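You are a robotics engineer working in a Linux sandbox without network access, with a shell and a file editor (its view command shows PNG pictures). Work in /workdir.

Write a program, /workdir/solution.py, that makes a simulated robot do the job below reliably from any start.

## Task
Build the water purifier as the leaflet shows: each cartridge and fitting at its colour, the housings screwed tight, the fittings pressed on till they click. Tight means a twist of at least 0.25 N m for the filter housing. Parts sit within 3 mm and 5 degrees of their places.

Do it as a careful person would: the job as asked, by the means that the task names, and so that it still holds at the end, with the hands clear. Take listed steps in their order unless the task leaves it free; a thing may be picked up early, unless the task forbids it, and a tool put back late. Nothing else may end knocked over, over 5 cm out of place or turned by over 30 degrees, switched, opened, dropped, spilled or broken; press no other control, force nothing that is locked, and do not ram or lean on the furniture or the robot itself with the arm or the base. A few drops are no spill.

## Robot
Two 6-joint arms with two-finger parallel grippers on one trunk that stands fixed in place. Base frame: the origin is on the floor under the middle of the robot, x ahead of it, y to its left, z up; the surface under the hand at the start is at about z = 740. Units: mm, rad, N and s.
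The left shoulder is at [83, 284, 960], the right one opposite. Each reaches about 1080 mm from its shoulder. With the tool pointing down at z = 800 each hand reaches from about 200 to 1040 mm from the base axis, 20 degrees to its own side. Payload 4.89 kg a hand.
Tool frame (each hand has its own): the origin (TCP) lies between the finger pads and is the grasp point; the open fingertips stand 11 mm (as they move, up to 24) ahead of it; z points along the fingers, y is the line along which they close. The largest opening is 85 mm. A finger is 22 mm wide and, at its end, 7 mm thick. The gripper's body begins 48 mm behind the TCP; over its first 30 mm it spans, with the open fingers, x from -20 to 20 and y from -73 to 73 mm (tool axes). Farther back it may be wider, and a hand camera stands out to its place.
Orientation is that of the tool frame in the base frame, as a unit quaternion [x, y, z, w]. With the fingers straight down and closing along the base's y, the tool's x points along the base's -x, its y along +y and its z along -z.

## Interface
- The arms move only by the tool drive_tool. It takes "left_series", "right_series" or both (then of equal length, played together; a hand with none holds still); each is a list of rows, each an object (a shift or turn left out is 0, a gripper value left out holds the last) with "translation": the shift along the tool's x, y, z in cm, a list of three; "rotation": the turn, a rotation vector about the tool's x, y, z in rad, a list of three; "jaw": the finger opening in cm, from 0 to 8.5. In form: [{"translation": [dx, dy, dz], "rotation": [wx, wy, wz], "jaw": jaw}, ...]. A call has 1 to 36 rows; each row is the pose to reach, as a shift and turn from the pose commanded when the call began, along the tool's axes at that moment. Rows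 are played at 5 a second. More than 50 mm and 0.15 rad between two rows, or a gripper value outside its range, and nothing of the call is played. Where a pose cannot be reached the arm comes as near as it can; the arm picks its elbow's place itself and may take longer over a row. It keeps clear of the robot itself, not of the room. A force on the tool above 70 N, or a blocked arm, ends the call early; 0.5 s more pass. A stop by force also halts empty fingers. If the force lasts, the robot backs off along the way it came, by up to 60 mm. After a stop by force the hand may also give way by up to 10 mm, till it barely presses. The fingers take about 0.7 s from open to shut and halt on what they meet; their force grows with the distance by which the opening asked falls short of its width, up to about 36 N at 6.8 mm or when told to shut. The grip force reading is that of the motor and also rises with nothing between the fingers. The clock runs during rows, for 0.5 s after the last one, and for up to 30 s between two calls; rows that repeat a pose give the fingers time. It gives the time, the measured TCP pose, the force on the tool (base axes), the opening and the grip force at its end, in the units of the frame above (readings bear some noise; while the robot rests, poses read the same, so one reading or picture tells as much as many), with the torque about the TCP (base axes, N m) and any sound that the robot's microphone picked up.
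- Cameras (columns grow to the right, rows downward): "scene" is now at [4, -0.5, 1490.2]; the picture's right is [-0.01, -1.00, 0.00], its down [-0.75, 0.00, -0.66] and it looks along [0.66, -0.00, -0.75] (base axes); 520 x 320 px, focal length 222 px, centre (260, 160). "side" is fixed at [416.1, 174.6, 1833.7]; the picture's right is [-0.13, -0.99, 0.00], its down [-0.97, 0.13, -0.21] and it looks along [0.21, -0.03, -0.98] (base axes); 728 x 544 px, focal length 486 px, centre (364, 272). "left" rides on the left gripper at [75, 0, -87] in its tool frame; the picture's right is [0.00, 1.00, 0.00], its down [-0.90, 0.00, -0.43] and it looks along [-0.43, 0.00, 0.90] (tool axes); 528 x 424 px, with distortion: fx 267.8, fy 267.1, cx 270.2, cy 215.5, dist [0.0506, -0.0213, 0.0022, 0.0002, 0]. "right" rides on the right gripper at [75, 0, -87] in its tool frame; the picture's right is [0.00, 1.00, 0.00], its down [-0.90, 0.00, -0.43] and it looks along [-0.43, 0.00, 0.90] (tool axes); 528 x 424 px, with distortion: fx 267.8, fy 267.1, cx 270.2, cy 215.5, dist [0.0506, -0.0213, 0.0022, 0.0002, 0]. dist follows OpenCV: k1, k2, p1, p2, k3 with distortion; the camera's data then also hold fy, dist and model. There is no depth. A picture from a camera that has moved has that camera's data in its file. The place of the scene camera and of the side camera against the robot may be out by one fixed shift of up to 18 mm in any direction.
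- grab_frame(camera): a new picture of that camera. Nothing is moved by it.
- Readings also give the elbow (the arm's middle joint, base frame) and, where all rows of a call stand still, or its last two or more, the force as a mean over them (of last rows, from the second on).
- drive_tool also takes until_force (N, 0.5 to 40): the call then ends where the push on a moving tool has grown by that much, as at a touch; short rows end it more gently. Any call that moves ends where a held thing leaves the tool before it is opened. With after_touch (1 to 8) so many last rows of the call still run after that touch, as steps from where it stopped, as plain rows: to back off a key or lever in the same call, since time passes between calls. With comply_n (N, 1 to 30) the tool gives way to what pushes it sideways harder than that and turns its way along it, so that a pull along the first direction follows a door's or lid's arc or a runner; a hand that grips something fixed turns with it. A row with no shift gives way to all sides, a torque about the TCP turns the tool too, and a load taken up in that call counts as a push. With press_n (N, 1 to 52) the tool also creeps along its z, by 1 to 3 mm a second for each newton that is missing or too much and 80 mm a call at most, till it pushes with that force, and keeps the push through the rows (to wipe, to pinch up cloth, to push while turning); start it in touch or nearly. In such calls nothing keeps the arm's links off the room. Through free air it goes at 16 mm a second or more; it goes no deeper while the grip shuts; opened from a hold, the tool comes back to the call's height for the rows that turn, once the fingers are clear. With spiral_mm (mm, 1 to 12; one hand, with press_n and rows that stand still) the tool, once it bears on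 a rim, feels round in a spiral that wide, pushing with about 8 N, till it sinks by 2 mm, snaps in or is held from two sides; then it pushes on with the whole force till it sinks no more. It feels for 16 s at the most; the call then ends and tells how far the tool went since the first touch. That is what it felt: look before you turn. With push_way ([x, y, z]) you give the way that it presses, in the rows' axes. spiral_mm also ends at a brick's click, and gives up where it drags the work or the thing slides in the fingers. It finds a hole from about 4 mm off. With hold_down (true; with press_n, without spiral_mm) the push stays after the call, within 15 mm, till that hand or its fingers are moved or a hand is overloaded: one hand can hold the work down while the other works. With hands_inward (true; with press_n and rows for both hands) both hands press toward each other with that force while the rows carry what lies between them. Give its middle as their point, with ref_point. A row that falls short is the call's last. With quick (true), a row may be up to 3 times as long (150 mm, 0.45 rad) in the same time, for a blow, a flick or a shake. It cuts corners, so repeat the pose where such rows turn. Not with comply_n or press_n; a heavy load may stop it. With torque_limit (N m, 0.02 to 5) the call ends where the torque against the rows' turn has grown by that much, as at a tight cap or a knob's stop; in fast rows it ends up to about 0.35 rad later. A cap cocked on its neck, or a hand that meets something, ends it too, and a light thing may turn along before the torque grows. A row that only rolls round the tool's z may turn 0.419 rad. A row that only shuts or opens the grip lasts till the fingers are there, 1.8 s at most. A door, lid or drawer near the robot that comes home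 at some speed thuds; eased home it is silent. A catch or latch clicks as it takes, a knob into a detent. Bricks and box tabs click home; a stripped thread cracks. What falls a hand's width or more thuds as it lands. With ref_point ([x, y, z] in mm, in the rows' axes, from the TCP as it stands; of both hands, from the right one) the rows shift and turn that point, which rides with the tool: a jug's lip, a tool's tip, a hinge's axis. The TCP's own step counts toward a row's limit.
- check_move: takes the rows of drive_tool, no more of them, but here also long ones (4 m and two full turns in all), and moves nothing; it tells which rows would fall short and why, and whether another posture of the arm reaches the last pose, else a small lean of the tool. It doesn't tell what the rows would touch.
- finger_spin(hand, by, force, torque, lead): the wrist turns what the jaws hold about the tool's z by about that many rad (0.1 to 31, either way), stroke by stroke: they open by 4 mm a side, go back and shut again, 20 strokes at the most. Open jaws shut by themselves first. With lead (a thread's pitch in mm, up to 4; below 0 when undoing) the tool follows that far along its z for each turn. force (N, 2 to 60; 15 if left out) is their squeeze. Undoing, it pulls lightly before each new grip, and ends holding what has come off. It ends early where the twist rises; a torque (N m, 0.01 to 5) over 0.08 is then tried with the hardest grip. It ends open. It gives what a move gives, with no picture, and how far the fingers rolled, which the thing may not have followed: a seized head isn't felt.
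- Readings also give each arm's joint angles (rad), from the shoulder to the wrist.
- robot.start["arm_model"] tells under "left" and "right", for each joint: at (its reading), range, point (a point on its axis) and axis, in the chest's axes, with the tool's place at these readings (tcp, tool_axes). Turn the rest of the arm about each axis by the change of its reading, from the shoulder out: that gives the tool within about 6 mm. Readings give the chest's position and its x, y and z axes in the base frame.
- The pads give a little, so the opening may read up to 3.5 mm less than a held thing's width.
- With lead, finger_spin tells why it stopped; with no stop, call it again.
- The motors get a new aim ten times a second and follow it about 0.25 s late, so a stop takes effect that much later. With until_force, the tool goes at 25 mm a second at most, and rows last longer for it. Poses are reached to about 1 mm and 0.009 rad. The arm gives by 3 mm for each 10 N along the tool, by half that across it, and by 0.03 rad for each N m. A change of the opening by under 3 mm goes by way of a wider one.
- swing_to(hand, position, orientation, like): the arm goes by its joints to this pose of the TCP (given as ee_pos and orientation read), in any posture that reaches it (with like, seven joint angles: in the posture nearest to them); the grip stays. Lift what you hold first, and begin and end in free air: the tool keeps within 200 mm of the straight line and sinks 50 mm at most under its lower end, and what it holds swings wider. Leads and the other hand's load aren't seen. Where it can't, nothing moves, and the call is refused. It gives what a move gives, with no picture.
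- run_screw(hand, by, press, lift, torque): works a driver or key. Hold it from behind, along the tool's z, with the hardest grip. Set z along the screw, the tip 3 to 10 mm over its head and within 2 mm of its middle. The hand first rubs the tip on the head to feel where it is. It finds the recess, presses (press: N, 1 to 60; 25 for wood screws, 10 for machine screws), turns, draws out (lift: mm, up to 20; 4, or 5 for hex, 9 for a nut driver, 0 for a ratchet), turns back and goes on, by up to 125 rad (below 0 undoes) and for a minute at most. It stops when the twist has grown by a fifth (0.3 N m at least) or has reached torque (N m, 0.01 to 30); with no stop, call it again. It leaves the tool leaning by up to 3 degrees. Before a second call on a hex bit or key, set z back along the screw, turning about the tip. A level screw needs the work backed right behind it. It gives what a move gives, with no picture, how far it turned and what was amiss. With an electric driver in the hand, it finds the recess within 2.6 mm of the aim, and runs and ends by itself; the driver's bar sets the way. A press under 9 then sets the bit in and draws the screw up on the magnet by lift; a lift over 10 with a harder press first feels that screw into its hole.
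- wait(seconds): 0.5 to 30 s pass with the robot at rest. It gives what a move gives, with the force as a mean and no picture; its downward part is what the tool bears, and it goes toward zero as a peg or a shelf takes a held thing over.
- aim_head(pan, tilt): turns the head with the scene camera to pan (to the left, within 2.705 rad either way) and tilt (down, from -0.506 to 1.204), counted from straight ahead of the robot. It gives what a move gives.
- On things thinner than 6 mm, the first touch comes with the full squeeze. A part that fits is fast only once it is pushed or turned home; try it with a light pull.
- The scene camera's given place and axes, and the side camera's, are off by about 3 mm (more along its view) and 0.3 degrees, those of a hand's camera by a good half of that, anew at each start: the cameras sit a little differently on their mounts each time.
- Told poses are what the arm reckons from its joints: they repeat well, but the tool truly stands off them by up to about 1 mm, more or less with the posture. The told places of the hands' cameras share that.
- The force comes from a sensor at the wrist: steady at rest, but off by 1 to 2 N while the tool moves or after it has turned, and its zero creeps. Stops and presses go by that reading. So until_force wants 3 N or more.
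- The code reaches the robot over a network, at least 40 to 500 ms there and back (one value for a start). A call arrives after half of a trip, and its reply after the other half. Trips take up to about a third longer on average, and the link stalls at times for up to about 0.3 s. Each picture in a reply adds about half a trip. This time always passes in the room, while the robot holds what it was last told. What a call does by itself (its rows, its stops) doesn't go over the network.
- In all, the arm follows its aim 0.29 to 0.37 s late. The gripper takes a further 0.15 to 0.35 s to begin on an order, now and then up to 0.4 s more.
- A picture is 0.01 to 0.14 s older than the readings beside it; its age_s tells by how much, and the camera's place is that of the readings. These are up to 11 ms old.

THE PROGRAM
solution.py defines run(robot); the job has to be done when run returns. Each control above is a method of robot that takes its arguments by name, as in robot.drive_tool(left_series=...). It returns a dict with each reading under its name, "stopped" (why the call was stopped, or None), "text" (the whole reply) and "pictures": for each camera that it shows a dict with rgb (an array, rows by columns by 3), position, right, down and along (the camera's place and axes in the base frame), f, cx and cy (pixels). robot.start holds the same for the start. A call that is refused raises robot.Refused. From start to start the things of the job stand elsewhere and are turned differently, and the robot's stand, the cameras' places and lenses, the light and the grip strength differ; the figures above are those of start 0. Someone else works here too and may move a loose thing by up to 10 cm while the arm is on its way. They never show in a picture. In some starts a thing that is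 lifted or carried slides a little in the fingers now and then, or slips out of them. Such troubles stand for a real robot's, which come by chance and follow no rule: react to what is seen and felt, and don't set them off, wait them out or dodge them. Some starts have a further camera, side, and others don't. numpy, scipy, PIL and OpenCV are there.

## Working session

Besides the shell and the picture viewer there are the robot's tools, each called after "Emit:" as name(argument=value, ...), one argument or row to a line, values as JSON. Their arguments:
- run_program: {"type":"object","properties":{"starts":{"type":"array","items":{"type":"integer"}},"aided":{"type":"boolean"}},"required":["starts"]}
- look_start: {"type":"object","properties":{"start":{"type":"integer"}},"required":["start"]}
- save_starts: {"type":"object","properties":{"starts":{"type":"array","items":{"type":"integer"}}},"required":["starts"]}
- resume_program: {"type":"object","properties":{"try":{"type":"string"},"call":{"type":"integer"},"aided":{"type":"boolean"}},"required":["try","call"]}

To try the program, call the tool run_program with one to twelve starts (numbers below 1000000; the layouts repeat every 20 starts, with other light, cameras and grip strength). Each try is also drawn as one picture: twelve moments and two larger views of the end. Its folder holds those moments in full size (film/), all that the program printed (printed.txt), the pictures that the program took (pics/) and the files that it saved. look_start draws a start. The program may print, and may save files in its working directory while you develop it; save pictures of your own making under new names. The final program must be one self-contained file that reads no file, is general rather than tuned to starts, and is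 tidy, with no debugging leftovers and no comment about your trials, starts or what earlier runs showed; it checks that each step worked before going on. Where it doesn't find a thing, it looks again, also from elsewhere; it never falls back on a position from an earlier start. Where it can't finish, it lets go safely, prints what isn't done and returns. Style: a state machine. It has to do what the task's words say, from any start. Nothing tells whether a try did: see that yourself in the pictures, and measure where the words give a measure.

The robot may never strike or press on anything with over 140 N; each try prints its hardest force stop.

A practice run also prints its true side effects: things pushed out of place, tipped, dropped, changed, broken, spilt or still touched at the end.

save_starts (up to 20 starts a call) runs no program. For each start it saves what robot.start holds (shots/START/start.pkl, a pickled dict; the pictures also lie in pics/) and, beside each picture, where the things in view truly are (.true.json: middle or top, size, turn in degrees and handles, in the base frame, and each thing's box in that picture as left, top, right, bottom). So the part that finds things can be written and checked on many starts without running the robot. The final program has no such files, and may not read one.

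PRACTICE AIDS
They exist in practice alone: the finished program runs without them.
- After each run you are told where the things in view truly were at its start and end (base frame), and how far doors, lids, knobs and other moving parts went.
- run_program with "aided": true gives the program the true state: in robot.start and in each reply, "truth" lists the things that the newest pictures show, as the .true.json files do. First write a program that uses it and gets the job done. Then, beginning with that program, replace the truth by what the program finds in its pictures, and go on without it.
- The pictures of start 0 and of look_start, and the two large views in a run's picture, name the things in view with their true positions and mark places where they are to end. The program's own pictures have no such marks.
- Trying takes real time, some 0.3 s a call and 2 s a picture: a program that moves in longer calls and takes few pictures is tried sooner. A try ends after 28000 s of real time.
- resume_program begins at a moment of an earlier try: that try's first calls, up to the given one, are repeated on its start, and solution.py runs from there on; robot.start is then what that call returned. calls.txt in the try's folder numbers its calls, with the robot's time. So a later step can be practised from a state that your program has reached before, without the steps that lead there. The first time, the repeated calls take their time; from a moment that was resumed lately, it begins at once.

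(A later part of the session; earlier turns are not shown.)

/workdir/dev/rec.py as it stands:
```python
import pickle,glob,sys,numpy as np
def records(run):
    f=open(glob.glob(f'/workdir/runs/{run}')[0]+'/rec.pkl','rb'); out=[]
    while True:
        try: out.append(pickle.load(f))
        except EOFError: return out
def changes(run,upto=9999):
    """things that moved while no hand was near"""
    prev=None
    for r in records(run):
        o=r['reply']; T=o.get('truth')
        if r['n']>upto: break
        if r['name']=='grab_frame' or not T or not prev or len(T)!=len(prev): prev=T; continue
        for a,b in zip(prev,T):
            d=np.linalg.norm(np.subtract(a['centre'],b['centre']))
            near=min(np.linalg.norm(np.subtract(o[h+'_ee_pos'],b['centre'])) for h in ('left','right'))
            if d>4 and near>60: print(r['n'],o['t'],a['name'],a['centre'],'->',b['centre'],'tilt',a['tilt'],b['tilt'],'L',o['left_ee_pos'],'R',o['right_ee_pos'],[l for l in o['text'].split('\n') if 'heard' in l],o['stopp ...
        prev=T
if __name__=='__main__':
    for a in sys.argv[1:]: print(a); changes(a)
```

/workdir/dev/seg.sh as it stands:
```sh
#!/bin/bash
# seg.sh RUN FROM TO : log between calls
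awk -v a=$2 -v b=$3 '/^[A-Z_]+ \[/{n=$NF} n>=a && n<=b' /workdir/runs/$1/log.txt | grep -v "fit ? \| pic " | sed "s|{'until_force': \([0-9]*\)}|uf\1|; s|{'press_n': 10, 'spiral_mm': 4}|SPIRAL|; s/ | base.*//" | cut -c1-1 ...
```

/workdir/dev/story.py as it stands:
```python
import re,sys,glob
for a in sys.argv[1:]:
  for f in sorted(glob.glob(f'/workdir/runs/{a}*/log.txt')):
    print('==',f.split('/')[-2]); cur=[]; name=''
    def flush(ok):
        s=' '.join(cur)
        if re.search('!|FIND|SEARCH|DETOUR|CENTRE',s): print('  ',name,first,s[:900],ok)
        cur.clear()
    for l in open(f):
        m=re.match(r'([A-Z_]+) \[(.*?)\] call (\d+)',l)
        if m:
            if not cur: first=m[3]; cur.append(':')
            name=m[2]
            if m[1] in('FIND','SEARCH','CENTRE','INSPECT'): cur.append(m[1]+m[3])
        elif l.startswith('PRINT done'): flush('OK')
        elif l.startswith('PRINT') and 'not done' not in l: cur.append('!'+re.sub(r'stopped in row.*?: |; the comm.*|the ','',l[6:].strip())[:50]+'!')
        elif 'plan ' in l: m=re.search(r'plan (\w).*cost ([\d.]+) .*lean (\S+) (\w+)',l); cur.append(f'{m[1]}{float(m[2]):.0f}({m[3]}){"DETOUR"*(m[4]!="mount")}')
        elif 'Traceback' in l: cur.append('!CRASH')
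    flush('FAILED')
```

Emit:
run_program(
  starts=[70,71,72,73,74,75,76,79],
  aided=true,
)

```text
start 70: the program ran to its end; ended at 333 s after 149 calls; force stops 0; side effects: none; picture: runs/021_start70/film.png
truly, at the start (base frame, mm): purifier base middle [632.0, -141.0, 768.0], turned -164.0 degrees; sealing ring middle [536.0, 222.0, 754.0], turned -89.0 degrees; sediment cartridge middle [879.0, -577.0, 785.0], turned -34.0 degrees; top bung middle [691.0, 347.0, 750.0], turned -20.0 degrees; sealing ring middle [537.0, 132.0, 754.0], turned -89.0 degrees; carbon cartridge middle [818.0, -384.0, 785.0], turned -98.0 degrees; top bung middle [545.0, 335.0, 750.0], turned -131.0 degrees; sealing ring middle [537.0, 42.0, 754.0], turned -89.0 degrees; membrane cartridge middle [713.0, -532.0, 789.0], turned -62.0 degrees; top bung middle [459.0, 157.0, 750.0], turned -102.0 degrees; filter housing middle [875.0, 250.0, 797.0], turned -113.0 degrees; filter housing middle [746.0, 213.0, 801.0], turned -59.0 degrees; filter housing middle [757.0, 93.0, 801.0], turned -74.0 degrees; inlet elbow middle [450.0, -178.0, 756.0], turned -87.0 degrees; pressure gauge middle [551.0, -603.0, 758.0], turned -137.0 degrees; tap knob middle [562.0, -293.0, 753.0], turned -145.0 degrees
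truly, at the end (base frame, mm): purifier base middle [630.0, -141.0, 768.0], turned -163.0 degrees; sealing ring middle [699.0, -110.0, 780.0], turned -105.0 degrees; sediment cartridge middle [879.0, -577.0, 785.0], turned -34.0 degrees; top bung middle [691.0, 347.0, 750.0], turned -20.0 degrees; sealing ring middle [540.0, 132.0, 754.0], turned -91.0 degrees; carbon cartridge middle [818.0, -384.0, 785.0], turned -98.0 degrees; top bung middle [545.0, 335.0, 750.0], turned -131.0 degrees; sealing ring middle [538.0, 43.0, 754.0], turned -89.0 degrees; membrane cartridge middle [713.0, -532.0, 789.0], turned -62.0 degrees; top bung middle [459.0, 157.0, 750.0], turned -102.0 degrees; filter housing middle [875.0, 250.0, 797.0], turned -113.0 degrees; filter housing middle [746.0, 213.0, 801.0], turned -59.0 degrees; filter housing middle [757.0, 93.0, 801.0], turned -74.0 degrees; inlet elbow middle [450.0, -178.0, 756.0], turned -87.0 degrees; pressure gauge middle [551.0, -603.0, 758.0], turned -137.0 degrees; tap knob middle [562.0, -293.0, 753.0], turned -145.0 degrees
END t=333.0 left=['sealing ring', 'sealing ring', 'sealing ring', 'sediment cartridge', 'carbon cartridge', 'membrane cartridge', 'top bung', 'top bung', 'top bung', 'filter housing', 'filter housing', 'filter housing', 'tap knob', 'pressure gauge', 'spout', 'inlet elbow']

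start 71: the program ran to its end; ended at 1472 s after 634 calls; force stops 0; side effects: none; picture: runs/021_start71/film.png
truly, at the start (base frame, mm): purifier base middle [599.0, 47.0, 768.0], turned 4.0 degrees; sealing ring middle [483.0, 430.0, 754.0], turned -90.0 degrees; sediment cartridge middle [825.0, -359.0, 785.0], turned 89.0 degrees; top bung middle [767.0, 427.0, 750.0], turned 121.0 degrees; sealing ring middle [483.0, 340.0, 754.0], turned -90.0 degrees; carbon cartridge middle [665.0, -166.0, 789.0], turned 149.0 degrees; top bung middle [455.0, 514.0, 750.0], turned -6.0 degrees; sealing ring middle [483.0, 250.0, 754.0], turned -90.0 degrees; membrane cartridge middle [794.0, -220.0, 785.0], turned 69.0 degrees; top bung middle [640.0, 182.0, 750.0], turned 150.0 degrees; filter housing middle [704.0, 446.0, 801.0], turned 174.0 degrees; filter housing middle [589.0, 382.0, 801.0], turned -130.0 degrees; filter housing middle [637.0, 265.0, 801.0], turned -144.0 degrees; inlet elbow middle [548.0, -205.0, 760.0], turned 172.0 degrees; pressure gauge middle [723.0, -144.0, 758.0], turned -94.0 degrees; tap knob middle [399.0, -181.0, 753.0], turned 62.0 degrees
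truly, at the end (base frame, mm): purifier base middle [599.0, 47.0, 768.0], turned 4.0 degrees; sealing ring middle [597.0, 77.0, 773.0], turned -132.0 degrees; sediment cartridge middle [513.0, 71.0, 829.0], turned 123.0 degrees; top bung middle [513.0, 71.0, 874.0], turned 79.0 degrees; sealing ring middle [513.0, 72.0, 773.0], turned -116.0 degrees; carbon cartridge middle [597.0, 76.0, 829.0], turned 169.0 degrees; top bung middle [682.0, 83.0, 874.0], turned -35.0 degrees; sealing ring middle [681.0, 83.0, 773.0], turned -101.0 degrees; membrane cartridge middle [681.0, 82.0, 829.0], turned 66.0 degrees; top bung middle [597.0, 76.0, 874.0], turned 139.0 degrees; filter housing middle [597.0, 77.0, 832.0], turned 126.0 degrees; filter housing middle [681.0, 82.0, 832.0], turned -164.0 degrees; filter housing middle [513.0, 71.0, 832.0], turned -179.0 degrees; inlet elbow middle [513.0, -130.0, 756.0], turned -112.0 degrees; pressure gauge middle [567.0, 5.0, 787.0], turned 4.0 degrees; tap knob middle [635.0, 9.0, 786.0], turned 140.0 degrees
END t=1471.8 left=['inlet elbow']

start 72: the program ran to its end; ended at 1000 s after 502 calls; force stops 0; side effects: none; picture: runs/021_start72/film.png
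truly, at the start (base frame, mm): purifier base middle [793.0, -67.0, 768.0], turned -84.0 degrees; sealing ring middle [610.0, 329.0, 754.0], turned -85.0 degrees; sediment cartridge middle [795.0, -456.0, 789.0], turned 123.0 degrees; top bung middle [630.0, 3.0, 750.0], turned 113.0 degrees; sealing ring middle [617.0, 240.0, 754.0], turned -85.0 degrees; carbon cartridge middle [778.0, -252.0, 789.0], turned 102.0 degrees; top bung middle [641.0, 52.0, 750.0], turned 108.0 degrees; sealing ring middle [625.0, 151.0, 754.0], turned -85.0 degrees; membrane cartridge middle [856.0, -340.0, 789.0], turned 123.0 degrees; top bung middle [830.0, 391.0, 754.0], turned -131.0 degrees; filter housing middle [761.0, 341.0, 801.0], turned 43.0 degrees; filter housing middle [703.0, 256.0, 801.0], turned 171.0 degrees; filter housing middle [832.0, 183.0, 801.0], turned -72.0 degrees; inlet elbow middle [733.0, -467.0, 760.0], turned -71.0 degrees; pressure gauge middle [633.0, -231.0, 758.0], turned -170.0 degrees; tap knob middle [578.0, -122.0, 753.0], turned 23.0 degrees
truly, at the end (base frame, mm): purifier base middle [791.0, -67.0, 768.0], turned -85.0 degrees; sealing ring middle [828.0, -147.0, 773.0], turned -119.0 degrees; sediment cartridge middle [815.0, 19.0, 829.0], turned 158.0 degrees; top bung middle [822.0, -65.0, 874.0], turned 102.0 degrees; sealing ring middle [822.0, -64.0, 773.0], turned -111.0 degrees; carbon cartridge middle [822.0, -65.0, 829.0], turned 115.0 degrees; top bung middle [815.0, 19.0, 874.0], turned 98.0 degrees; sealing ring middle [814.0, 20.0, 773.0], turned -95.0 degrees; membrane cartridge middle [828.0, -148.0, 829.0], turned 142.0 degrees; top bung middle [827.0, -148.0, 874.0], turned 161.0 degrees; filter housing middle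 [821.0, -64.0, 832.0], turned -20.0 degrees; filter housing middle [828.0, -148.0, 832.0], turned -146.0 degrees; filter housing middle [815.0, 20.0, 832.0], turned -92.0 degrees; inlet elbow middle [743.0, 35.0, 789.0], turned -86.0 degrees; pressure gauge middle [749.0, -36.0, 787.0], turned -84.0 degrees; tap knob middle [754.0, -104.0, 786.0], turned 7.0 degrees
END t=1000.0 left=[]

start 73: the program ran to its end; ended at 1194 s after 595 calls; force stops 0; side effects: none; picture: runs/021_start73/film.png
truly, at the start (base frame, mm): purifier base middle [563.0, -173.0, 768.0], turned -175.0 degrees; sealing ring middle [416.0, 264.0, 754.0], turned -89.0 degrees; sediment cartridge middle [577.0, -601.0, 785.0], turned 4.0 degrees; top bung middle [595.0, 392.0, 750.0], turned 166.0 degrees; sealing ring middle [418.0, 174.0, 754.0], turned -89.0 degrees; carbon cartridge middle [586.0, -314.0, 789.0], turned 162.0 degrees; top bung middle [665.0, 245.0, 754.0], turned 69.0 degrees; sealing ring middle [420.0, 84.0, 754.0], turned -89.0 degrees; membrane cartridge middle [588.0, -501.0, 789.0], turned -108.0 degrees; top bung middle [446.0, -44.0, 750.0], turned -20.0 degrees; filter housing middle [577.0, 267.0, 801.0], turned -112.0 degrees; filter housing middle [643.0, 116.0, 801.0], turned -169.0 degrees; filter housing middle [554.0, 83.0, 801.0], turned 105.0 degrees; inlet elbow middle [701.0, -397.0, 756.0], turned 88.0 degrees; pressure gauge middle [493.0, -604.0, 754.0], turned -90.0 degrees; tap knob middle [366.0, -311.0, 757.0], turned 76.0 degrees
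truly, at the end (base frame, mm): purifier base middle [561.0, -174.0, 768.0], turned -175.0 degrees; sealing ring middle [480.0, -210.0, 773.0], turned -130.0 degrees; sediment cartridge middle [648.0, -196.0, 829.0], turned 38.0 degrees; top bung middle [649.0, -196.0, 874.0], turned 126.0 degrees; sealing ring middle [648.0, -196.0, 773.0], turned -114.0 degrees; carbon cartridge middle [564.0, -203.0, 829.0], turned -135.0 degrees; top bung middle [564.0, -203.0, 874.0], turned -45.0 degrees; sealing ring middle [564.0, -203.0, 773.0], turned -98.0 degrees; membrane cartridge middle [480.0, -210.0, 829.0], turned -74.0 degrees; top bung middle [480.0, -210.0, 874.0], turned -39.0 degrees; filter housing middle [480.0, -210.0, 832.0], turned -159.0 degrees; filter housing middle [648.0, -197.0, 832.0], turned 158.0 degrees; filter housing middle [564.0, -203.0, 832.0], turned 69.0 degrees; inlet elbow middle [701.0, -397.0, 756.0], turned 88.0 degrees; pressure gauge middle [592.0, -131.0, 787.0], turned -174.0 degrees; tap knob middle [524.0, -136.0, 786.0], turned 48.0 degrees
END t=1193.9 left=['spout', 'inlet elbow']

start 74: the program ran to its end; ended at 1209 s after 545 calls; force stops 0; side effects: none; picture: runs/021_start74/film.png
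truly, at the start (base frame, mm): purifier base middle [549.0, 45.0, 768.0], turned -96.0 degrees; sealing ring middle [433.0, 430.0, 754.0], turned -90.0 degrees; sediment cartridge middle [769.0, -410.0, 785.0], turned 176.0 degrees; top bung middle [710.0, 364.0, 750.0], turned -92.0 degrees; sealing ring middle [433.0, 340.0, 754.0], turned -90.0 degrees; carbon cartridge middle [632.0, -261.0, 789.0], turned 39.0 degrees; top bung middle [348.0, 461.0, 752.0], turned -95.0 degrees; sealing ring middle [433.0, 250.0, 754.0], turned -90.0 degrees; membrane cartridge middle [597.0, -362.0, 789.0], turned -128.0 degrees; top bung middle [364.0, 287.0, 751.0], turned -47.0 degrees; filter housing middle [585.0, 449.0, 801.0], turned 142.0 degrees; filter housing middle [633.0, 340.0, 801.0], turned -90.0 degrees; filter housing middle [633.0, 250.0, 801.0], turned -90.0 degrees; inlet elbow middle [368.0, -231.0, 756.0], turned 171.0 degrees; pressure gauge middle [413.0, -7.0, 754.0], turned 20.0 degrees; tap knob middle [399.0, -66.0, 753.0], turned 117.0 degrees
truly, at the end (base frame, mm): purifier base middle [549.0, 45.0, 768.0], turned -96.0 degrees; sealing ring middle [570.0, -42.0, 773.0], turned -141.0 degrees; sediment cartridge middle [587.0, 126.0, 829.0], turned 12.0 degrees; top bung middle [579.0, 42.0, 874.0], turned -140.0 degrees; sealing ring middle [587.0, 125.0, 773.0], turned -110.0 degrees; carbon cartridge middle [579.0, 42.0, 829.0], turned 54.0 degrees; top bung middle [570.0, -42.0, 874.0], turned 20.0 degrees; sealing ring middle [579.0, 42.0, 773.0], turned -111.0 degrees; membrane cartridge middle [569.0, -41.0, 829.0], turned -90.0 degrees; top bung middle [587.0, 126.0, 874.0], turned -68.0 degrees; filter housing middle [579.0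, 42.0, 832.0], turned 90.0 degrees; filter housing middle [570.0, -42.0, 832.0], turned -133.0 degrees; filter housing middle [587.0, 126.0, 832.0], turned -104.0 degrees; inlet elbow middle [520.0, 153.0, 789.0], turned -97.0 degrees; pressure gauge middle [512.0, 83.0, 787.0], turned -95.0 degrees; tap knob middle [505.0, 15.0, 786.0], turned 147.0 degrees
END t=1209.3 left=[]

start 75: the program ran to its end; ended at 602 s after 279 calls; force stops 0; side effects: none; picture: runs/021_start75/film.png
truly, at the start (base frame, mm): purifier base middle [518.0, -65.0, 768.0], turned -94.0 degrees; sealing ring middle [429.0, 328.0, 754.0], turned -91.0 degrees; sediment cartridge middle [782.0, -494.0, 785.0], turned -148.0 degrees; top bung middle [545.0, 275.0, 754.0], turned -127.0 degrees; sealing ring middle [427.0, 238.0, 754.0], turned -91.0 degrees; carbon cartridge middle [590.0, -283.0, 789.0], turned 129.0 degrees; top bung middle [673.0, 52.0, 750.0], turned 18.0 degrees; sealing ring middle [426.0, 148.0, 754.0], turned -91.0 degrees; membrane cartridge middle [656.0, -362.0, 789.0], turned 44.0 degrees; top bung middle [785.0, 195.0, 750.0], turned 124.0 degrees; filter housing middle [553.0, 466.0, 797.0], turned 16.0 degrees; filter housing middle [627.0, 235.0, 801.0], turned -91.0 degrees; filter housing middle [595.0, 151.0, 801.0], turned 27.0 degrees; inlet elbow middle [382.0, -159.0, 756.0], turned 35.0 degrees; pressure gauge middle [419.0, -370.0, 758.0], turned -107.0 degrees; tap knob middle [514.0, -549.0, 753.0], turned -22.0 degrees
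truly, at the end (base frame, mm): purifier base middle [518.0, -65.0, 768.0], turned -94.0 degrees; sealing ring middle [543.0, -151.0, 773.0], turned -140.0 degrees; sediment cartridge middle [554.0, 17.0, 829.0], turned -108.0 degrees; top bung middle [554.0, 17.0, 874.0], turned -147.0 degrees; sealing ring middle [554.0, 17.0, 773.0], turned -110.0 degrees; carbon cartridge middle [549.0, -66.0, 829.0], turned 154.0 degrees; top bung middle [397.0, 40.0, 752.0], turned -180.0 degrees; sealing ring middle [549.0, -67.0, 773.0], turned -111.0 degrees; membrane cartridge middle [543.0, -151.0, 829.0], turned 63.0 degrees; top bung middle [548.0, -67.0, 874.0], turned 90.0 degrees; filter housing middle [553.0, 466.0, 797.0], turned 16.0 degrees; filter housing middle [627.0, 235.0, 801.0], turned -91.0 degrees; filter housing middle [595.0, 151.0, 801.0], turned 27.0 degrees; inlet elbow middle [382.0, -159.0, 756.0], turned 35.0 degrees; pressure gauge middle [419.0, -370.0, 758.0], turned -107.0 degrees; tap knob middle [514.0, -549.0, 753.0], turned -22.0 degrees
END t=602.1 left=['top bung', 'filter housing', 'filter housing', 'filter housing', 'tap knob', 'pressure gauge', 'spout', 'inlet elbow']

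start 76: the program ran to its end; ended at 1336 s after 624 calls; force stops 0; side effects: none; picture: runs/021_start76/film.png
truly, at the start (base frame, mm): purifier base middle [507.0, -11.0, 768.0], turned -17.0 degrees; sealing ring middle [423.0, 364.0, 754.0], turned -93.0 degrees; sediment cartridge middle [620.0, -509.0, 785.0], turned 159.0 degrees; top bung middle [716.0, 303.0, 750.0], turned 42.0 degrees; sealing ring middle [418.0, 275.0, 754.0], turned -93.0 degrees; carbon cartridge middle [654.0, -205.0, 789.0], turned 178.0 degrees; top bung middle [472.0, 157.0, 754.0], turned -51.0 degrees; sealing ring middle [412.0, 185.0, 754.0], turned -93.0 degrees; membrane cartridge middle [654.0, -339.0, 789.0], turned -39.0 degrees; top bung middle [637.0, 497.0, 750.0], turned 95.0 degrees; filter housing middle [642.0, 346.0, 801.0], turned 112.0 degrees; filter housing middle [617.0, 263.0, 801.0], turned -93.0 degrees; filter housing middle [557.0, 186.0, 801.0], turned 86.0 degrees; inlet elbow middle [525.0, -394.0, 760.0], turned -2.0 degrees; pressure gauge middle [442.0, -193.0, 758.0], turned -58.0 degrees; tap knob middle [580.0, -250.0, 757.0], turned 22.0 degrees
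truly, at the end (base frame, mm): purifier base middle [507.0, -10.0, 768.0], turned -17.0 degrees; sealing ring middle [516.0, 19.0, 773.0], turned -142.0 degrees; sediment cartridge middle [437.0, 43.0, 829.0], turned -143.0 degrees; top bung middle [597.0, -8.0, 874.0], turned 11.0 degrees; sealing ring middle [436.0, 44.0, 773.0], turned -125.0 degrees; carbon cartridge middle [516.0, 18.0, 829.0], turned 180.0 degrees; top bung middle [516.0, 18.0, 874.0], turned -68.0 degrees; sealing ring middle [597.0, -7.0, 773.0], turned -110.0 degrees; membrane cartridge middle [597.0, -7.0, 829.0], turned -11.0 degrees; top bung middle [437.0, 43.0, 874.0], turned 48.0 degrees; filter housing middle [596.0, -6.0, 832.0], turned 73.0 degrees; filter housing middle [516.0, 19.0, 832.0], turned -135.0 degrees; filter housing middle [436.0, 44.0, 832.0], turned 61.0 degrees; inlet elbow middle [665.0, -104.0, 749.0], turned -88.0 degrees; pressure gauge middle [463.0, -38.0, 787.0], turned -16.0 degrees; tap knob middle [528.0, -58.0, 786.0], turned 14.0 degrees
END t=1336.2 left=['inlet elbow']

start 79: the program ran to its end; ended at 264 s after 111 calls; force stops 0; side effects: none; picture: runs/021_start79/film.png
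truly, at the start (base frame, mm): purifier base middle [837.0, -67.0, 768.0], turned -88.0 degrees; sealing ring middle [633.0, 330.0, 754.0], turned -90.0 degrees; sediment cartridge middle [941.0, -536.0, 785.0], turned -120.0 degrees; top bung middle [585.0, 18.0, 750.0], turned -72.0 degrees; sealing ring middle [633.0, 240.0, 754.0], turned -90.0 degrees; carbon cartridge middle [845.0, -302.0, 789.0], turned -4.0 degrees; top bung middle [959.0, 201.0, 750.0], turned -9.0 degrees; sealing ring middle [633.0, 150.0, 754.0], turned -90.0 degrees; membrane cartridge middle [810.0, -363.0, 789.0], turned 93.0 degrees; top bung middle [617.0, -90.0, 750.0], turned -44.0 degrees; filter housing middle [945.0, 283.0, 797.0], turned 58.0 degrees; filter housing middle [749.0, 186.0, 801.0], turned -156.0 degrees; filter housing middle [833.0, 150.0, 801.0], turned -90.0 degrees; inlet elbow middle [720.0, -565.0, 756.0], turned 152.0 degrees; pressure gauge middle [845.0, -446.0, 758.0], turned -22.0 degrees; tap knob middle [778.0, -582.0, 753.0], turned 166.0 degrees
truly, at the end (base frame, mm): purifier base middle [837.0, -67.0, 768.0], turned -88.0 degrees; sealing ring middle [622.0, 323.0, 753.0], turned -81.0 degrees; sediment cartridge middle [941.0, -536.0, 785.0], turned -120.0 degrees; top bung middle [585.0, 18.0, 750.0], turned -72.0 degrees; sealing ring middle [633.0, 246.0, 750.0], turned -102.0 degrees; carbon cartridge middle [845.0, -302.0, 789.0], turned -4.0 degrees; top bung middle [959.0, 201.0, 750.0], turned -9.0 degrees; sealing ring middle [662.0, 141.0, 752.0], turned -76.0 degrees; membrane cartridge middle [810.0, -363.0, 789.0], turned 93.0 degrees; top bung middle [617.0, -90.0, 750.0], turned -44.0 degrees; filter housing middle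 [945.0, 283.0, 797.0], turned 58.0 degrees; filter housing middle [754.0, 177.0, 801.0], turned -154.0 degrees; filter housing middle [840.0, 144.0, 801.0], turned -88.0 degrees; inlet elbow middle [720.0, -565.0, 756.0], turned 152.0 degrees; pressure gauge middle [845.0, -446.0, 758.0], turned -22.0 degrees; tap knob middle [778.0, -582.0, 753.0], turned 166.0 degrees
END t=263.4 left=['sealing ring', 'sealing ring', 'sealing ring', 'sediment cartridge', 'carbon cartridge', 'membrane cartridge', 'top bung', 'top bung', 'top bung', 'filter housing', 'filter housing', 'filter housing', 'tap knob', 'pressure gauge', 'spout', 'inlet elbow']
```

```bash
cd /workdir; python dev/story.py 021 | cut -c1-620
```

```text
== 021_start70
   sealing ring 0 : r4(0/0) !carry: INJECTED slip! FIND25 INSPECT29 r4(0/0) !insert: sealing ring did not go home! !insert: sealing ring did not go home! INSPECT64 l4(0/0) !insert: sealing ring did not go home! INSPECT92 r6(0/0) !insert: sealing ring did not go home! INSPECT119 l6(0/0) FIND126 SEARCH130 FAILED
== 021_start71
   membrane cartridge 91 : r0(0/0) !carry: INJECTED slip! FIND101 INSPECT105 r0(0/0) OK
   top bung 125 : l4(0/0) !carry: INJECTED slip! FIND137 INSPECT141 l7(10/10) OK
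   top bung 176 : l32(45/45)DETOUR FIND180 l32(45/45)DETOUR FIND188 l32(45/45)DETOUR FIND196 l32(45/45)DETOUR FIND204 l32(45/45)DETOUR FIND212 l32(45/45)DETOUR FIND220 l32(45/45)DETOUR FIND228 l32(45/45)DETOUR FIND236 SEARCH240 l32(45/45)DETOUR FIND258 SEARCH262 r32(45/45)DETOUR r19(30/60)DETOUR r4(0/0) OK
   filter housing 368 : l0(0/0) !carry: INJECTED slip! FIND378 l0(0/0) CENTRE401 OK
   filter housing 430 : l0(0/0) CENTRE448 OK
   pressure gauge 493 : l2(0/0) !carry: INJECTED slip! FIND504 l0(0/0) OK
   inlet elbow 541 : l2(0/0) !carry: INJECTED slip! FIND552 r20(0/0)DETOUR r15(31/45)DETOUR !grasp: fingers did not get inlet elbow! FIND571 r15(46/45)DETOUR r20(46/45)DETOUR r15(46/45)DETOUR FIND585 SEARCH589 l12(5/45)DETOUR r20(46/45)DETOUR r14(46/45)DETOUR FIND613 SEARCH617 r14(46/45)DETOUR FAILED
== 021_start72
   sealing ring 0 : l4(0/0) !carry: INJECTED slip! FIND24 l4(0/0) OK
   sealing ring 61 : l12(0/0)DETOUR l9(14/0)DETOUR l8(0/0)DETOUR r4(0/0) OK
   carbon cartridge 126 : r0(0/0) !carry: INJECTED slip! FIND136 INSPECT140 r0(0/0) OK
   top bung 210 : l9(0/0)DETOUR r4(0/0) OK
   filter housing 330 : r2(10/10) !carry: INJECTED slip! FIND340 INSPECT344 r10(30/60) CENTRE367 OK
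   tap knob 396 : r0(0/0) !carry: INJECTED slip! FIND407 INSPECT411 r0(0/0) OK
   spout 448 : r4(4/0) FIND451 r5(13/0) !carry: INJECTED slip! FIND465 r10(30/60) OK
== 021_start73
   carbon cartridge 78 : r0(0/0) !carry: INJECTED slip! FIND88 INSPECT92 r10(30/60) OK
   top bung 127 : r4(0/0) !carry: INJECTED slip! FIND138 INSPECT142 l4(0/0) OK
   top bung 178 : l14(0/0)DETOUR INSPECT193 r16(45/45)DETOUR FIND201 r15(45/45)DETOUR r4(0/0) OK
   filter housing 234 : r0(0/0) FIND237 r0(0/0) CENTRE260 OK
   filter housing 288 : r0(0/0) !carry: INJECTED slip! FIND298 r0(0/0) CENTRE322 OK
   tap knob 396 : l1(0/0) !carry: INJECTED slip! FIND408 INSPECT413 l20(45/45)DETOUR l8(45/45) OK
   spout 466 : r2(4/0) !carry: INJECTED slip! FIND477 r12(30/60) !press: spout did not click! !press: spout did not click! !press: spout did not click! INSPECT522 r10(0/0)DETOUR r13(31/60) FIND532 SEARCH536 r14(30/60) !press: spout did not click! !press: spout did not click! !press: spout did not click! INSPECT590 FAILED
== 021_start74
   sediment cartridge 61 : r0(0/0) !carry: INJECTED slip! FIND73 r22(0/0)DETOUR r16(23/30)DETOUR r8(45/45) OK
   top bung 152 : l7(0/0) !carry: INJECTED slip! FIND164 r8(0/0) OK
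   top bung 203 : l17(9/0)DETOUR l15(45/45)DETOUR l4(0/0) !grasp: fingers did not get top bung! FIND241 l13(36/20) OK
   filter housing 260 : l0(0/0) !carry: INJECTED slip! FIND271 l0(0/0) CENTRE294 OK
   tap knob 401 : l0(0/0) !carry: INJECTED slip! FIND412 l0(0/0) OK
   spout 449 : l1(4/0) !carry: INJECTED slip! FIND462 r23(30/30)DETOUR !carry: held thing left tool! FIND479 l13(30/60) !grasp: fingers met something! FIND492 r13(30/60) !press: spout did not click! OK
== 021_start75
   membrane cartridge 91 : r0(0/0) !carry: INJECTED slip! FIND101 INSPECT105 r0(0/0) OK
   top bung 141 : r4(0/0) !carry: INJECTED slip! FIND151 INSPECT155 l7(10/10) OK
   top bung 176 : l9(9/20) l9(9/20) r27(45/45)DETOUR r30(33/60)DETOUR r16(45/45)DETOUR FIND205 l16(45/45)DETOUR l10(56/0) FIND214 l15(45/45)DETOUR FIND220 SEARCH224 l15(45/45)DETOUR FIND240 SEARCH244 l15(45/45)DETOUR FIND260 SEARCH264 FAILED
== 021_start76
   sealing ring 29 : l4(0/0) !carry: INJECTED slip! FIND39 l4(0/0) OK
   carbon cartridge 92 : r0(0/0) !carry: INJECTED slip! FIND102 INSPECT106 r21(30/30)DETOUR INSPECT125 r8(45/45) OK
   filter housing 206 : l0(0/0) CENTRE226 OK
   filter housing 253 : l0(0/0) !carry: INJECTED slip! FIND263 l0(0/0) CENTRE286 OK
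   tap knob 356 : l0(0/0) !carry: INJECTED slip! FIND367 r1(0/0) OK
   inlet elbow 422 : r2(0/0) !carry: INJECTED slip! FIND433 r16(0/0)DETOUR r15(0/0)DETOUR r14(0/0)DETOUR r13(0/0)DETOUR r13(0/0)DETOUR r13(0/0)DETOUR r13(0/0)DETOUR r13(0/0)DETOUR r13(0/0)DETOUR r13(0/0)DETOUR r13(0/0)DETOUR r13(0/0)DETOUR r13(0/0)DETOUR r13(0/0)DETOUR FAILED
== 021_start79
   sealing ring 0 : l4(0/0) !grasp: fingers did not get sealing ring! FIND23 l4(0/0) l4(0/0) l4(0/0) !grasp: fingers did not get sealing ring! FIND41 l5(0/0) !grasp: fingers did not get sealing ring! FIND55 SEARCH59 r5(0/0) l7(0/0) l6(0/0) !grasp: fingers did not get sealing ring! FIND92 SEARCH96 FAILED
```

```bash
cd /workdir; sed -n 1,60p runs/021_start79/log.txt | cut -c1-190; bash dev/seg.sh 021_start79 23 58
```

```text
SLIPS [4, 8, 10, 13, 15]
SURVEY [sealing ring] call 0
  1 t2 l 7  p[ 449.9  379.7 1099.8] r-0.25 F[-0.6 -0.1 -0.6] Tz-0.01 w85.2 g0  
  2 pic left
  3 pic right
  4 t6 l 8  p[ 740.2  380.5 1098.5] r-0.14 F[ 0.4  1.  -0.6] Tz0.0 w85.2 g0  
  5 pic left
  6 pic right
  7 t9 l 8  p[ 722.2  139.7 1100.8] r0.22 F[-0.4  0.8 -0.4] Tz0.01 w85.2 g0  
  8 pic left
  9 pic right
  10 t12 l 8  p[ 449.6  109.8 1099.4] r0.40 F[-0.4  0.8  0.1] Tz-0.01 w85.2 g0  
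  11 pic left
  12 pic right
      fit ? v8 w3 d[-0.1  2.8  0. ] r[0.  0.  0.1] q0.75
      fit ? v8 w3 d[0. 0. 0.] r[ 0.  0. -0.] q0.75
     base [833.6 -67.6 769.5] ERR[-3.4 -0.6  1.5] tilt 0/0 yaw -88.2/-88.0
     leaflet [1033.2  -93.2  871. ] 
     tray [728.3 236.3 747. ] 
     tray [ 730.1 -359.   747. ] 
     pegs [ 691.1 -358.1  746.4] 
     rails and cups [671.  237.4 746.4] 
     filter housing [942.5 281.5 797.6] ERR[-2.5 -1.5  0.6] tilt 0/0
     filter housing [830.  149.2 801.6] ERR[-3.  -0.8  0.6] tilt 0/0
     filter housing [745.6 184.8 801.6] ERR[-3.4 -1.2  0.6] tilt 0/0
     sediment cartridge [ 938.8 -535.5  785.3] ERR[-2.2  0.5  0.3] tilt 0/0
     carbon cartridge [ 842.6 -301.5  789.3] ERR[-2.4  0.5  0.3] tilt 0/0
     membrane cartridge [ 808.1 -362.4  789.3] ERR[-1.9  0.6  0.3] tilt 0/0
     tap knob [ 776.8 -582.1  753.8] ERR[-1.2 -0.1  0.8] tilt 0/0
     top bung [955.9 199.6 750.2] ERR[-3.1 -1.4  0.2] tilt 0/0
     top bung [581.9  16.9 750.2] ERR[-3.1 -1.1  0.2] tilt 0/0
     top bung [614.5 -90.7 750.2] ERR[-2.5 -0.7  0.2] tilt 0/0
     pressure gauge [ 843.  -444.9  758.9] ERR[-2.   1.1  0.9] tilt 0/0 yaw -24.0/-22.0
     inlet elbow [ 718.3 -564.9  756.4] ERR[-1.7  0.1  0.4] tilt 0/0 yaw 150.9/152.0
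     sealing ring [627.6 240.  754.5] ERR[-5.4  0.   0.5] tilt 0/0
     sealing ring [627.5 331.  754.5] ERR[-5.5  1.   0.5] tilt 0/0
     sealing ring [627.7 149.5 754.5] ERR[-5.3 -0.5  0.5] tilt 0/0
     spout [ 720.1 -389.5  808.1] 
    mount [ 1.2  1.4 -2.4] [2.1 2.4 0.8]
    mount [-0.3  1.  -2.5] [ 0.2  0.9 -0.6]
CHOOSE [sealing ring] call 12
    plan left sealing ring at [627.6 240.  754.5] cost 4.0 w59 lean 0/0 mount [861.2  17.8 772. ] cpu 0.5
AIM [sealing ring] call 12
  13 t44 r 10  p[ 378.6 -498.4 1249.2] r-0.67 F[ 0.  -0.2 -0.2] Tz0.01 w85.2 g0  
  14 t45 l 1 jaw71  p[ 449.5  109.6 1099.6] r0.40 F[ 0.1  0.7 -0.4] Tz-0.01 w71.2 g0  
  15 t48 l 8  p[616.3 283.2 920.4] r0.27 F[0.  0.  0.6] Tz-0.01 w71.2 g0  
  16 pic left
      fit sealing ring v1 w2 d[ 0. -0.  0.] r[0. 0. 0.] q0.79
      fit sealing ring v1 w2 d[0. 0. 0.] r[0. 0. 0.] q0.79
      fit sealing ring v1 w2 d[-0. -0.  0.] r[0. 0. 0.] q0.79
  17 t50 l 4  p[629.8 237.9 797.7] r0.34 F[-0.1 -0.2  1. ] Tz-0.01 w71.2 g0  
  18 pic left
      fit sealing ring v2 w2 d[-0.  0.  0.] r[0. 0. 0.] q0.53
      fit sealing ring v2 w2 d[ 0. -0.  0.] r[0. 0. 0.] q0.53
      fit sealing ring v2 w5 d[-1.3 -0.   4.7] r[-0.2  0.6  0. ] q0.74
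      fit sealing ring v1 w2 d[ 0.2 -0.1  0. ] r[ 0.  0. -0.] q0.86
    => ERR[-3.8 -2.   5.2] tilt 1/0 | base 
GRASP [sealing ring] call 18
  19 t54 l 13 {'until_force': 6} p[629.4 237.6 775.5] r0.34 F[-0.1 -0.3  0.3] Tz0.01 w71.2 g0  
  20 t56 l 1 jaw0  p[629.3 237.7 775. ] r0.35 F[ 0.2 -0.3  0.4] Tz0.0 w0.0 g31  
FIND [sealing ring] call 23
  24 t64 l 7  p[ 674.4  306.8 1020.8] r-0.04 F[ 0.   0.3 -0.6] Tz0.0 w70.8 g0  
  26 t66 l 5  p[ 629.1  167.5 1019.8] r0.20 F[-0.2  0.6 -1.5] Tz0.01 w70.8 g0  
    => ERR[-3.9 -8.3  9. ] tilt 1/10
CHOOSE [sealing ring] call 27
    plan left sealing ring at [627.7 149.5 754.5] cost 4.4 w59 lean 0/0 mount [860.1  15.9 772. ] cpu 0.4
AIM [sealing ring] call 27
  28 t71 l 11  p[671.2 161.3 920. ] r-1.11 F[-0.1  3.7 -4.4] Tz0.05 w70.8 g0  
      review sealing ring v1 w2 d[2.5 0.4 0. ] r[0. 0. 0.] q0.19
      fit sealing ring v1 w2 d[ 0.6 -0.3  0. ] r[0. 0. 0.] q0.36
      fit sealing ring v1 w2 d[ 2.3 -4.2  0. ] r[0. 0. 0.] q0.72
      fit sealing ring v1 w2 d[ 0. -0.  0.] r[0. 0. 0.] q0.72
    => ERR[-2.7  3.2  0.5] tilt 0/0
CHOOSE [sealing ring] call 29
    plan left sealing ring at [627.5 331.  754.5] cost 4.3 w59 lean 0/0 mount [860.1  15.9 772. ] cpu 0.5
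AIM [sealing ring] call 29
  30 t74 l 5  p[672.  342.6 918.9] r-1.41 F[ 0.3  3.9 -4.1] Tz0.04 w70.8 g0  
      fit sealing ring v1 w2 d[-0.1  0.1  0. ] r[0. 0. 0.] q0.26
      fit sealing ring v1 w2 d[  3.6 -11.5   0. ] r[0. 0. 0.] q0.73
      fit sealing ring v1 w2 d[-0. -0.  0.] r[0. 0. 0.] q0.73
    => ERR[-2.9  3.6  0.5] tilt 0/0
CHOOSE [sealing ring] call 31
    plan left sealing ring at [630.1 319.6 754.5] cost 4.1 w59 lean 0/0 mount [860.1  15.9 772. ] cpu 0.5
AIM [sealing ring] call 31
  32 t77 l 2  p[673.3 331.4 920.1] r-1.38 F[ 0.  4. -4.] Tz0.05 w70.8 g0  
      fit sealing ring v1 w2 d[-0.  0.  0.] r[0. 0. 0.] q0.72
      fit sealing ring v1 w2 d[ 0. -0.  0.] r[0. 0. 0.] q0.72
      fit sealing ring v1 w2 d[0. 0. 0.] r[0. 0. 0.] q0.72
  34 t79 l 4  p[630.1 319.4 798.3] r-1.37 F[ 0.2  3.6 -3.7] Tz0.07 w70.8 g0  
      fit sealing ring v2 w2 d[-0.  0.  0.] r[0. 0. 0.] q0.46
      fit sealing ring v2 w2 d[ 0. -0.  0.] r[0. 0. 0.] q0.46
      fit sealing ring v2 w5 d[0.  0.9 4.6] r[0.1 0.5 0. ] q0.65
      fit sealing ring v1 w2 d[-0.  -0.2  0. ] r[ 0.  0. -0.] q0.74
    => ERR[-2.6  4.5  5.1] tilt 1/0
GRASP [sealing ring] call 35
  36 t83 l 13 uf6 p[631.1 320.4 775.3] r-1.37 F[-0.1  0.   0.1] Tz0.0 w70.8 g0  
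  37 t86 l 1 jaw0  p[630.5 320.5 776.7] r-1.37 F[-2.7 -0.9  6.5] Tz0.04 w0.0 g26  
  38 t88 l 1 jaw71  p[630.6 320.4 776.8] r-1.37 F[ 0.  -0.6 -1. ] Tz-0.02 w71.5 g0  
  39 t89 l 3  p[630.7 320.3 801.8] r-1.37 F[ 0.2 -0.1 -0.3] Tz-0.03 w71.5 g0  
PRINT grasp: the fingers did not get the sealing ring
RECOVER [sealing ring] call 39
  40 t91 l wait {'seconds': 1} p[630.8 320.3 801.7] r-1.37 F[-0.1  0.2 -0.1] Tz-0.03 w71.5 g0  
  41 t93 l 4  p[631.  320.4 828.8] r-1.37 F[ 0.3 -0.2 -0.5] Tz-0.05 w71.5 g0  
    => ERR[ 0.4 -0.4  6.7] tilt 1/0
FIND [sealing ring] call 41
  42 t96 l 11  p[ 675.5  380.1 1020.7] r-0.15 F[-0.3 -3.3  3.9] Tz-0.05 w71.5 g0  
  44 t98 l 4  p[ 629.8  250.5 1019.4] r0.06 F[ 0.6 -3.1  3.6] Tz-0.05 w71.5 g0  
    => ERR[ 0.4 -0.4  6.7] tilt 1/0
CHOOSE [sealing ring] call 45
    plan left sealing ring at [637.3 140.2 754.5] cost 5.2 w59 lean 0/0 mount [861.7  14.6 772. ] cpu 0.5
AIM [sealing ring] call 45
  46 t104 l 13  p[682.2 139.7 920. ] r-1.35 F[-0.6  0.2 -0.7] Tz0.0 w71.5 g0  
      review filter housing v1 w2 d[ 7.7 -4.   0. ] r[0. 0. 0.] q0.40
      fit sealing ring v1 w2 d[-0.  0.  0.] r[0. 0. 0.] q0.73
      fit sealing ring v1 w2 d[-0.  0.  0.] r[0. 0. 0.] q0.73
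      fit sealing ring v1 w2 d[-0.  0.  0.] r[0. 0. 0.] q0.73
  48 t106 l 6  p[637.6 140.9 797.1] r-1.33 F[-0.4 -0.4 -0.5] Tz0.0 w71.2 g0  
      fit sealing ring v2 w2 d[-0.  0.  0.] r[0. 0. 0.] q0.51
      fit sealing ring v2 w2 d[ 0. -0.  0.] r[0. 0. 0.] q0.51
      fit sealing ring v2 w5 d[0.5 1.4 4.6] r[ 0.2 -0.1  0. ] q0.75
      fit sealing ring v1 w2 d[-0.1 -0.1  0. ] r[ 0. -0.  0.] q0.79
    => ERR[-1.9  5.3  5.1] tilt 0/0
GRASP [sealing ring] call 49
  50 t110 l 13 uf6 p[638.1 141.2 775.4] r-1.33 F[-0.1  0.2  0. ] Tz-0.01 w71.2 g0  
  51 t113 l 1 jaw0  p[637.4 141.2 777. ] r-1.33 F[-2.4  0.5  4.8] Tz-0.01 w7.6 g40  
  52 t115 l 1 jaw71  p[637.5 141.3 777.1] r-1.33 F[ 0.1  0.4 -0.4] Tz-0.02 w71.5 g0  
  53 t117 l 3  p[638.2 141.1 802.9] r-1.33 F[-0.4  0.4 -0.7] Tz-0.02 w71.5 g0  
PRINT grasp: the fingers did not get the sealing ring
RECOVER [sealing ring] call 53
  54 t118 l wait {'seconds': 1} p[638.2 141.1 802.8] r-1.33 F[-0.1  0.4 -0.8] Tz-0.03 w71.5 g0  
  55 t120 l 4  p[638.2 141.2 830. ] r-1.33 F[ 0.1  0.7 -0.8] Tz-0.04 w71.5 g0  
    => ERR[-24.6   0.3   9. ] tilt 0/12
FIND [sealing ring] call 55
  56 t124 l 13  p[ 683.   211.3 1020.1] r0.12 F[ 0.3 -2.1  3.9] Tz-0.05 w71.2 g0  
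  58 t126 l 5  p[ 636.9   70.7 1019.9] r0.34 F[ 0.7 -2.9  4.2] Tz-0.07 w71.5 g0  
    => ERR[-24.6   0.3   9. ] tilt 0/12
```

```bash
cd /workdir; for f in runs/01[89]_* runs/02[01]_*; do echo "$(basename $f) $(grep -m2 '    mount' $f/log.txt | tr -d '\n' | sed 's/ *mount//g') $(grep -m1 '     base' $f/log.txt | sed 's/ *base//; s/tilt.*//') $(grep -m1 '     sealing ring' $f/log.txt | sed 's/.*ERR//; s/tilt.*//')"; done; python dev/pic.py 021_start79 16 18
```

```text
018_start21  [-0.3 -0.7 -0.1] [ 0.2  0.8 -0.4] [ 1.4 -0.5 -4.9] [ 1.4  1.5 -0.9]  [633.5  41.1 769.5] ERR[0.5 0.1 1.5]  [ 0.3 -0.1  0.5] 
018_start26  [-0.8  1.6 -1.2] [-1.1  1.2 -0.9] [-0.6 -0.2 -0.2] [ 2.4 -2.7 -1.7]  [ 715.5 -128.9  769.5] ERR[-0.5 -0.9  1.5]  [-1.1 -1.   0.5] 
018_start27  [ 1.2 -0.8 -1.5] [0.  1.4 1.3] [ 1.3  2.2 -3.4] [ 0.4 -1.6 -1.5]  [ 587.4 -111.9  769.5] ERR[-0.6 -1.9  1.5]  [ 0.1 -0.7  0.5] 
018_start28  [ 2.4  1.2 -3.5] [ 0.3 -1.1  1.4] [ 0.2 -0.  -1.2] [-1.3 -1.1 -0.8]  [ 736.2 -176.8  769.5] ERR[ 0.2 -0.8  1.5]  [-1.  -1.7  0.5] 
018_start31  [-1.2 -1.2  0.5] [-1.7  0.3 -0.5] [ 0.6 -1.3  0.5] [ 1.7  1.2 -0.4]  [598.5  46.6 769.5] ERR[-0.5 -0.4  1.5]  [-0.5 -0.   0.5] 
018_start33  [ 1.1  0.2 -1.6] [ 1.1  2.2 -1.4] [-0.9  0.8  2.5] [-2.6  1.5  0.9]  [ 562.7 -173.5  769.5] ERR[-0.3 -0.5  1.5]  [-0.8 -0.4  0.5] 
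018_start34  [ 0.5  0.9 -0.8] [-3.1  1.  -0.6] [ 2.1  0.2 -3.1] [-2.4 -0.1  1.5]  [551.3  45.7 769.5] ERR[2.3 0.7 1.5]  [0.7 1.4 0.5] 
018_start38  [-0.4 -0.8  0.3] [-1.5  0.1 -1. ] [-0.7 -0.2  3.2] [-1.3 -1.3 -0.2]  [591.8   7.3 769.5] ERR[-0.2 -0.7  1.5]  [ 0.8 -0.3  0.5] 
019_start43  [ 0.   1.  -2.3] [ 3.1  0.  -0.9] [-1.   2.  -1.5] [ 2.7 -1.   0.6]  [ 736.4 -106.5  769.5] ERR[-1.6 -0.5  1.5]  [-1.   0.1  0.5] 
019_start44  [-0.4 -0.4 -0.7] [-0.1  2.1 -2.1] [ 1.7  0.6 -3.9] [-0.9  0.5  1.8]  [539.9  65.7 769.5] ERR[-0.1  0.7  1.5]  [-0.7  0.4  0.5] 
019_start45  [-1.5 -2.  -0.3] [-0.2  1.9 -3. ] [ 2.4  2.  -1.2] [ 1.1 -1.6 -0.3]  [565.7 -44.7 769.5] ERR[-0.3  0.3  1.5]  [-1.1  0.3  0.5] 
019_start47  [-1.8  1.1 -0.2] [3.1 1.2 1.2] [0.5 2.3 0. ] [ 1.5 -0.6  0.2]  [ 586.2 -110.7  769.5] ERR[-1.8 -0.7  1.5]  [-1.5 -0.1  0.5] 
019_start49  [2.3 1.  0.1] [-1.1  0.4 -2.1] [ 0.5  0.1 -2.1] [-1.3 -0.2 -2.5]  [628.7  -3.  769.5] ERR[-0.3 -0.   1.5]  [-0.4 -0.5  0.5] 
019_start50  [ 2.6  1.  -2.1] [-1.4 -0.8 -0.3] [-3.3  2.5  2.7] [ 1.8 -0.8 -0.8]  [ 629.8 -141.9  769.5] ERR[-2.2 -0.9  1.5]  [-2.6 -0.4  0.5] 
019_start51  [-1.8  1.3 -0.5] [-1.8  2.2 -1.4] [ 3.2  0.7 -0.3] [-0.2  2.8 -0.5]  [599.7  46.6 769.5] ERR[ 0.7 -0.4  1.5]  [-0.2  0.4  0.5] 
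019_start52  [ 0.2  1.6 -1.2] [ 1.2 -0.4 -0. ] [ 0.8 -0.   0.8] [ 0.7 -0.4  0. ]  [791.9 -68.  769.5] ERR[-1.1 -1.   1.5]  [-1.3 -0.3  0.5] 
019_start55  [ 0.3  0.3 -1.5] [-2.5  1.7 -2. ] [ 0.6 -0.2 -1. ] [-2.8  0.5  0.4]  [518.6 -65.4 769.5] ERR[ 0.6 -0.4  1.5]  [-0.9  1.3  0.5] 
019_start56  [0.1 1.7 0.2] [-1.8  0.4 -1.3] [ 0.5  1.2 -2.1] [-0.  -1.7  0.2]  [508.3 -10.9 769.5] ERR[1.3 0.1 1.5]  [0.6 0.7 0.5] 
019_start57  [ 2.   1.1 -1.6] [-0.2 -0.8 -0.2] [ 0.5 -0.6 -2.4] [ 0.  -1.2 -0.4]  [ 636.7 -163.   769.5] ERR[-0.3 -1.   1.5]  [-0.4 -0.9  0.5] 
019_start60  [-0.4  1.  -0.2] [ 1.6 -1.5  1.5] [ 2.   2.  -4.1] [ 0.6  2.2 -1.7]  [669.2  42.9 769.5] ERR[-0.8 -1.1  1.5]  [-0.8 -0.6  0.5] 
020_start61  [ 0.1 -0.7 -0.2] [-1.1  2.3 -0.4] [ 0.6 -1.7 -2.2] [ 2.8 -0.9  0.7]  [632.3  41.4 769.5] ERR[-0.7  0.4  1.5]  [-0.6  0.3  0.5] 
020_start62  [0.1 0.5 1. ] [ 0.1  0.5 -1.2] [-0.4  0.6 -1.6] [ 0.7 -1.7  0.6]  [ 762.1 -161.2  769.5] ERR[-0.9 -1.2  1.5]  [-1.  -1.   0.5] 
020_start63  [-0.6  2.   1. ] [ 5.7 -1.3  2.3] [-1.7 -0.5 -1.3] [-0.1 -1.3  0.9]  [ 736.  -107.6  769.5] ERR[-2.  -1.6  1.5]  [-3.1 -0.2  0.5] 
020_start64  [-1.4 -1.  -1.6] [0.1 1.3 1.6] [-3.6 -0.6  3. ] [-0.2  2.1 -1.1]  [540.5  66.2 769.5] ERR[0.5 1.2 1.5]  [-0.4  0.9  0.5] 
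020_start65  [-0.2  0.3  0.1] [ 0.4  3.4 -0.9] [-0.3  1.6  1. ] [ 0.5 -1.2 -0.1]  [565.4 -44.3 769.5] ERR[-0.6  0.7  1.5]  [-1.5  0.4  0.5] 
020_start66  [-1.8  0.   1.5] [ 2.9 -0.7  0.9] [-1.3  0.2  3.6] [-1.6 -0.7  0.7]  [ 716.  -129.   769.5] ERR[ 0.  -1.   1.5]  [-1.9 -0.2  0.5] 
020_start68  [ 3.2  0.1 -2.3] [ 0.7 -2.3  0.8] [ 0.7 -0.2 -1.5] [-0.9 -0.3 -0.7]  [ 735.3 -176.4  769.5] ERR[-0.7 -0.4  1.5]  [-1.  -0.8  0.5] 
020_start69  [ 2.2  0.4 -1.2] [ 1.   0.6 -1.6] [-1.   1.9  2.4] [ 1.2 -0.4  1.8]  [629.8  -3.1 769.5] ERR[ 0.8 -0.1  1.5]  [ 0.7 -0.1  0.5] 
021_start70  [ 1.1  1.6 -3. ] [ 0.   0.2 -0.5] [0.2 0.8 1.6] [-0.   0.3  0.6]  [ 631.7 -141.5  769.5] ERR[-0.3 -0.5  1.5]  [-0.8  0.   0.5] 
021_start71  [-1.9  1.3  0.8] [-1.1 -0.5  0.7] [-1.2 -0.2 -3.4] [ 1.7  0.3 -0.9]  [598.9  46.7 769.5] ERR[-0.1 -0.3  1.5]  [-0.5  0.2  0.5] 
021_start72  [-2.8 -0.7  0.9] [ 0.5 -0.9 -1. ] [ 0.2 -1.2 -0.3] [0.9 0.3 0.3]  [792.5 -67.6 769.5] ERR[-0.5 -0.6  1.5]  [-0.1 -0.3  0.5] 
021_start73  [ 0.8 -0.1 -0.9] [-0.5 -1.1 -1.8] [0.3 1.9 0.8] [-1.7 -0.2 -0.1]  [ 563.3 -173.4  769.5] ERR[ 0.3 -0.4  1.5]  [ 1.2 -0.3  0.5] 
021_start74  [ 0.1  2.4 -1.4] [-0.4  1.3  1. ] [-1.6  0.2  0.8] [-0.6  0.8  1.4]  [550.2  45.2 769.5] ERR[1.2 0.2 1.5]  [0.4 1.  0.5] 
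021_start75  [ 2.4 -0.8 -0.3] [-1.8  0.1  0.2] [1.3 0.6 1.5] [-3.7 -2.4  0.2]  [520.  -66.6 769.5] ERR[ 2.  -1.6  1.5]  [ 1.7 -0.2  0.5] 
021_start76  [0.9 1.3 2. ] [-2.3  2.5 -1.6] [ 2.6  0.8 -3.2] [ 0.1  0.7 -0.2]  [508.  -10.3 769.5] ERR[1.  0.7 1.5]  [-0.2  1.1  0.5] 
021_start79  [ 1.2  1.4 -2.4] [2.1 2.4 0.8] [-0.3  1.  -2.5] [ 0.2  0.9 -0.6]  [833.6 -67.6 769.5] ERR[-3.4 -0.6  1.5]  [-5.4  0.   0.5] 
```

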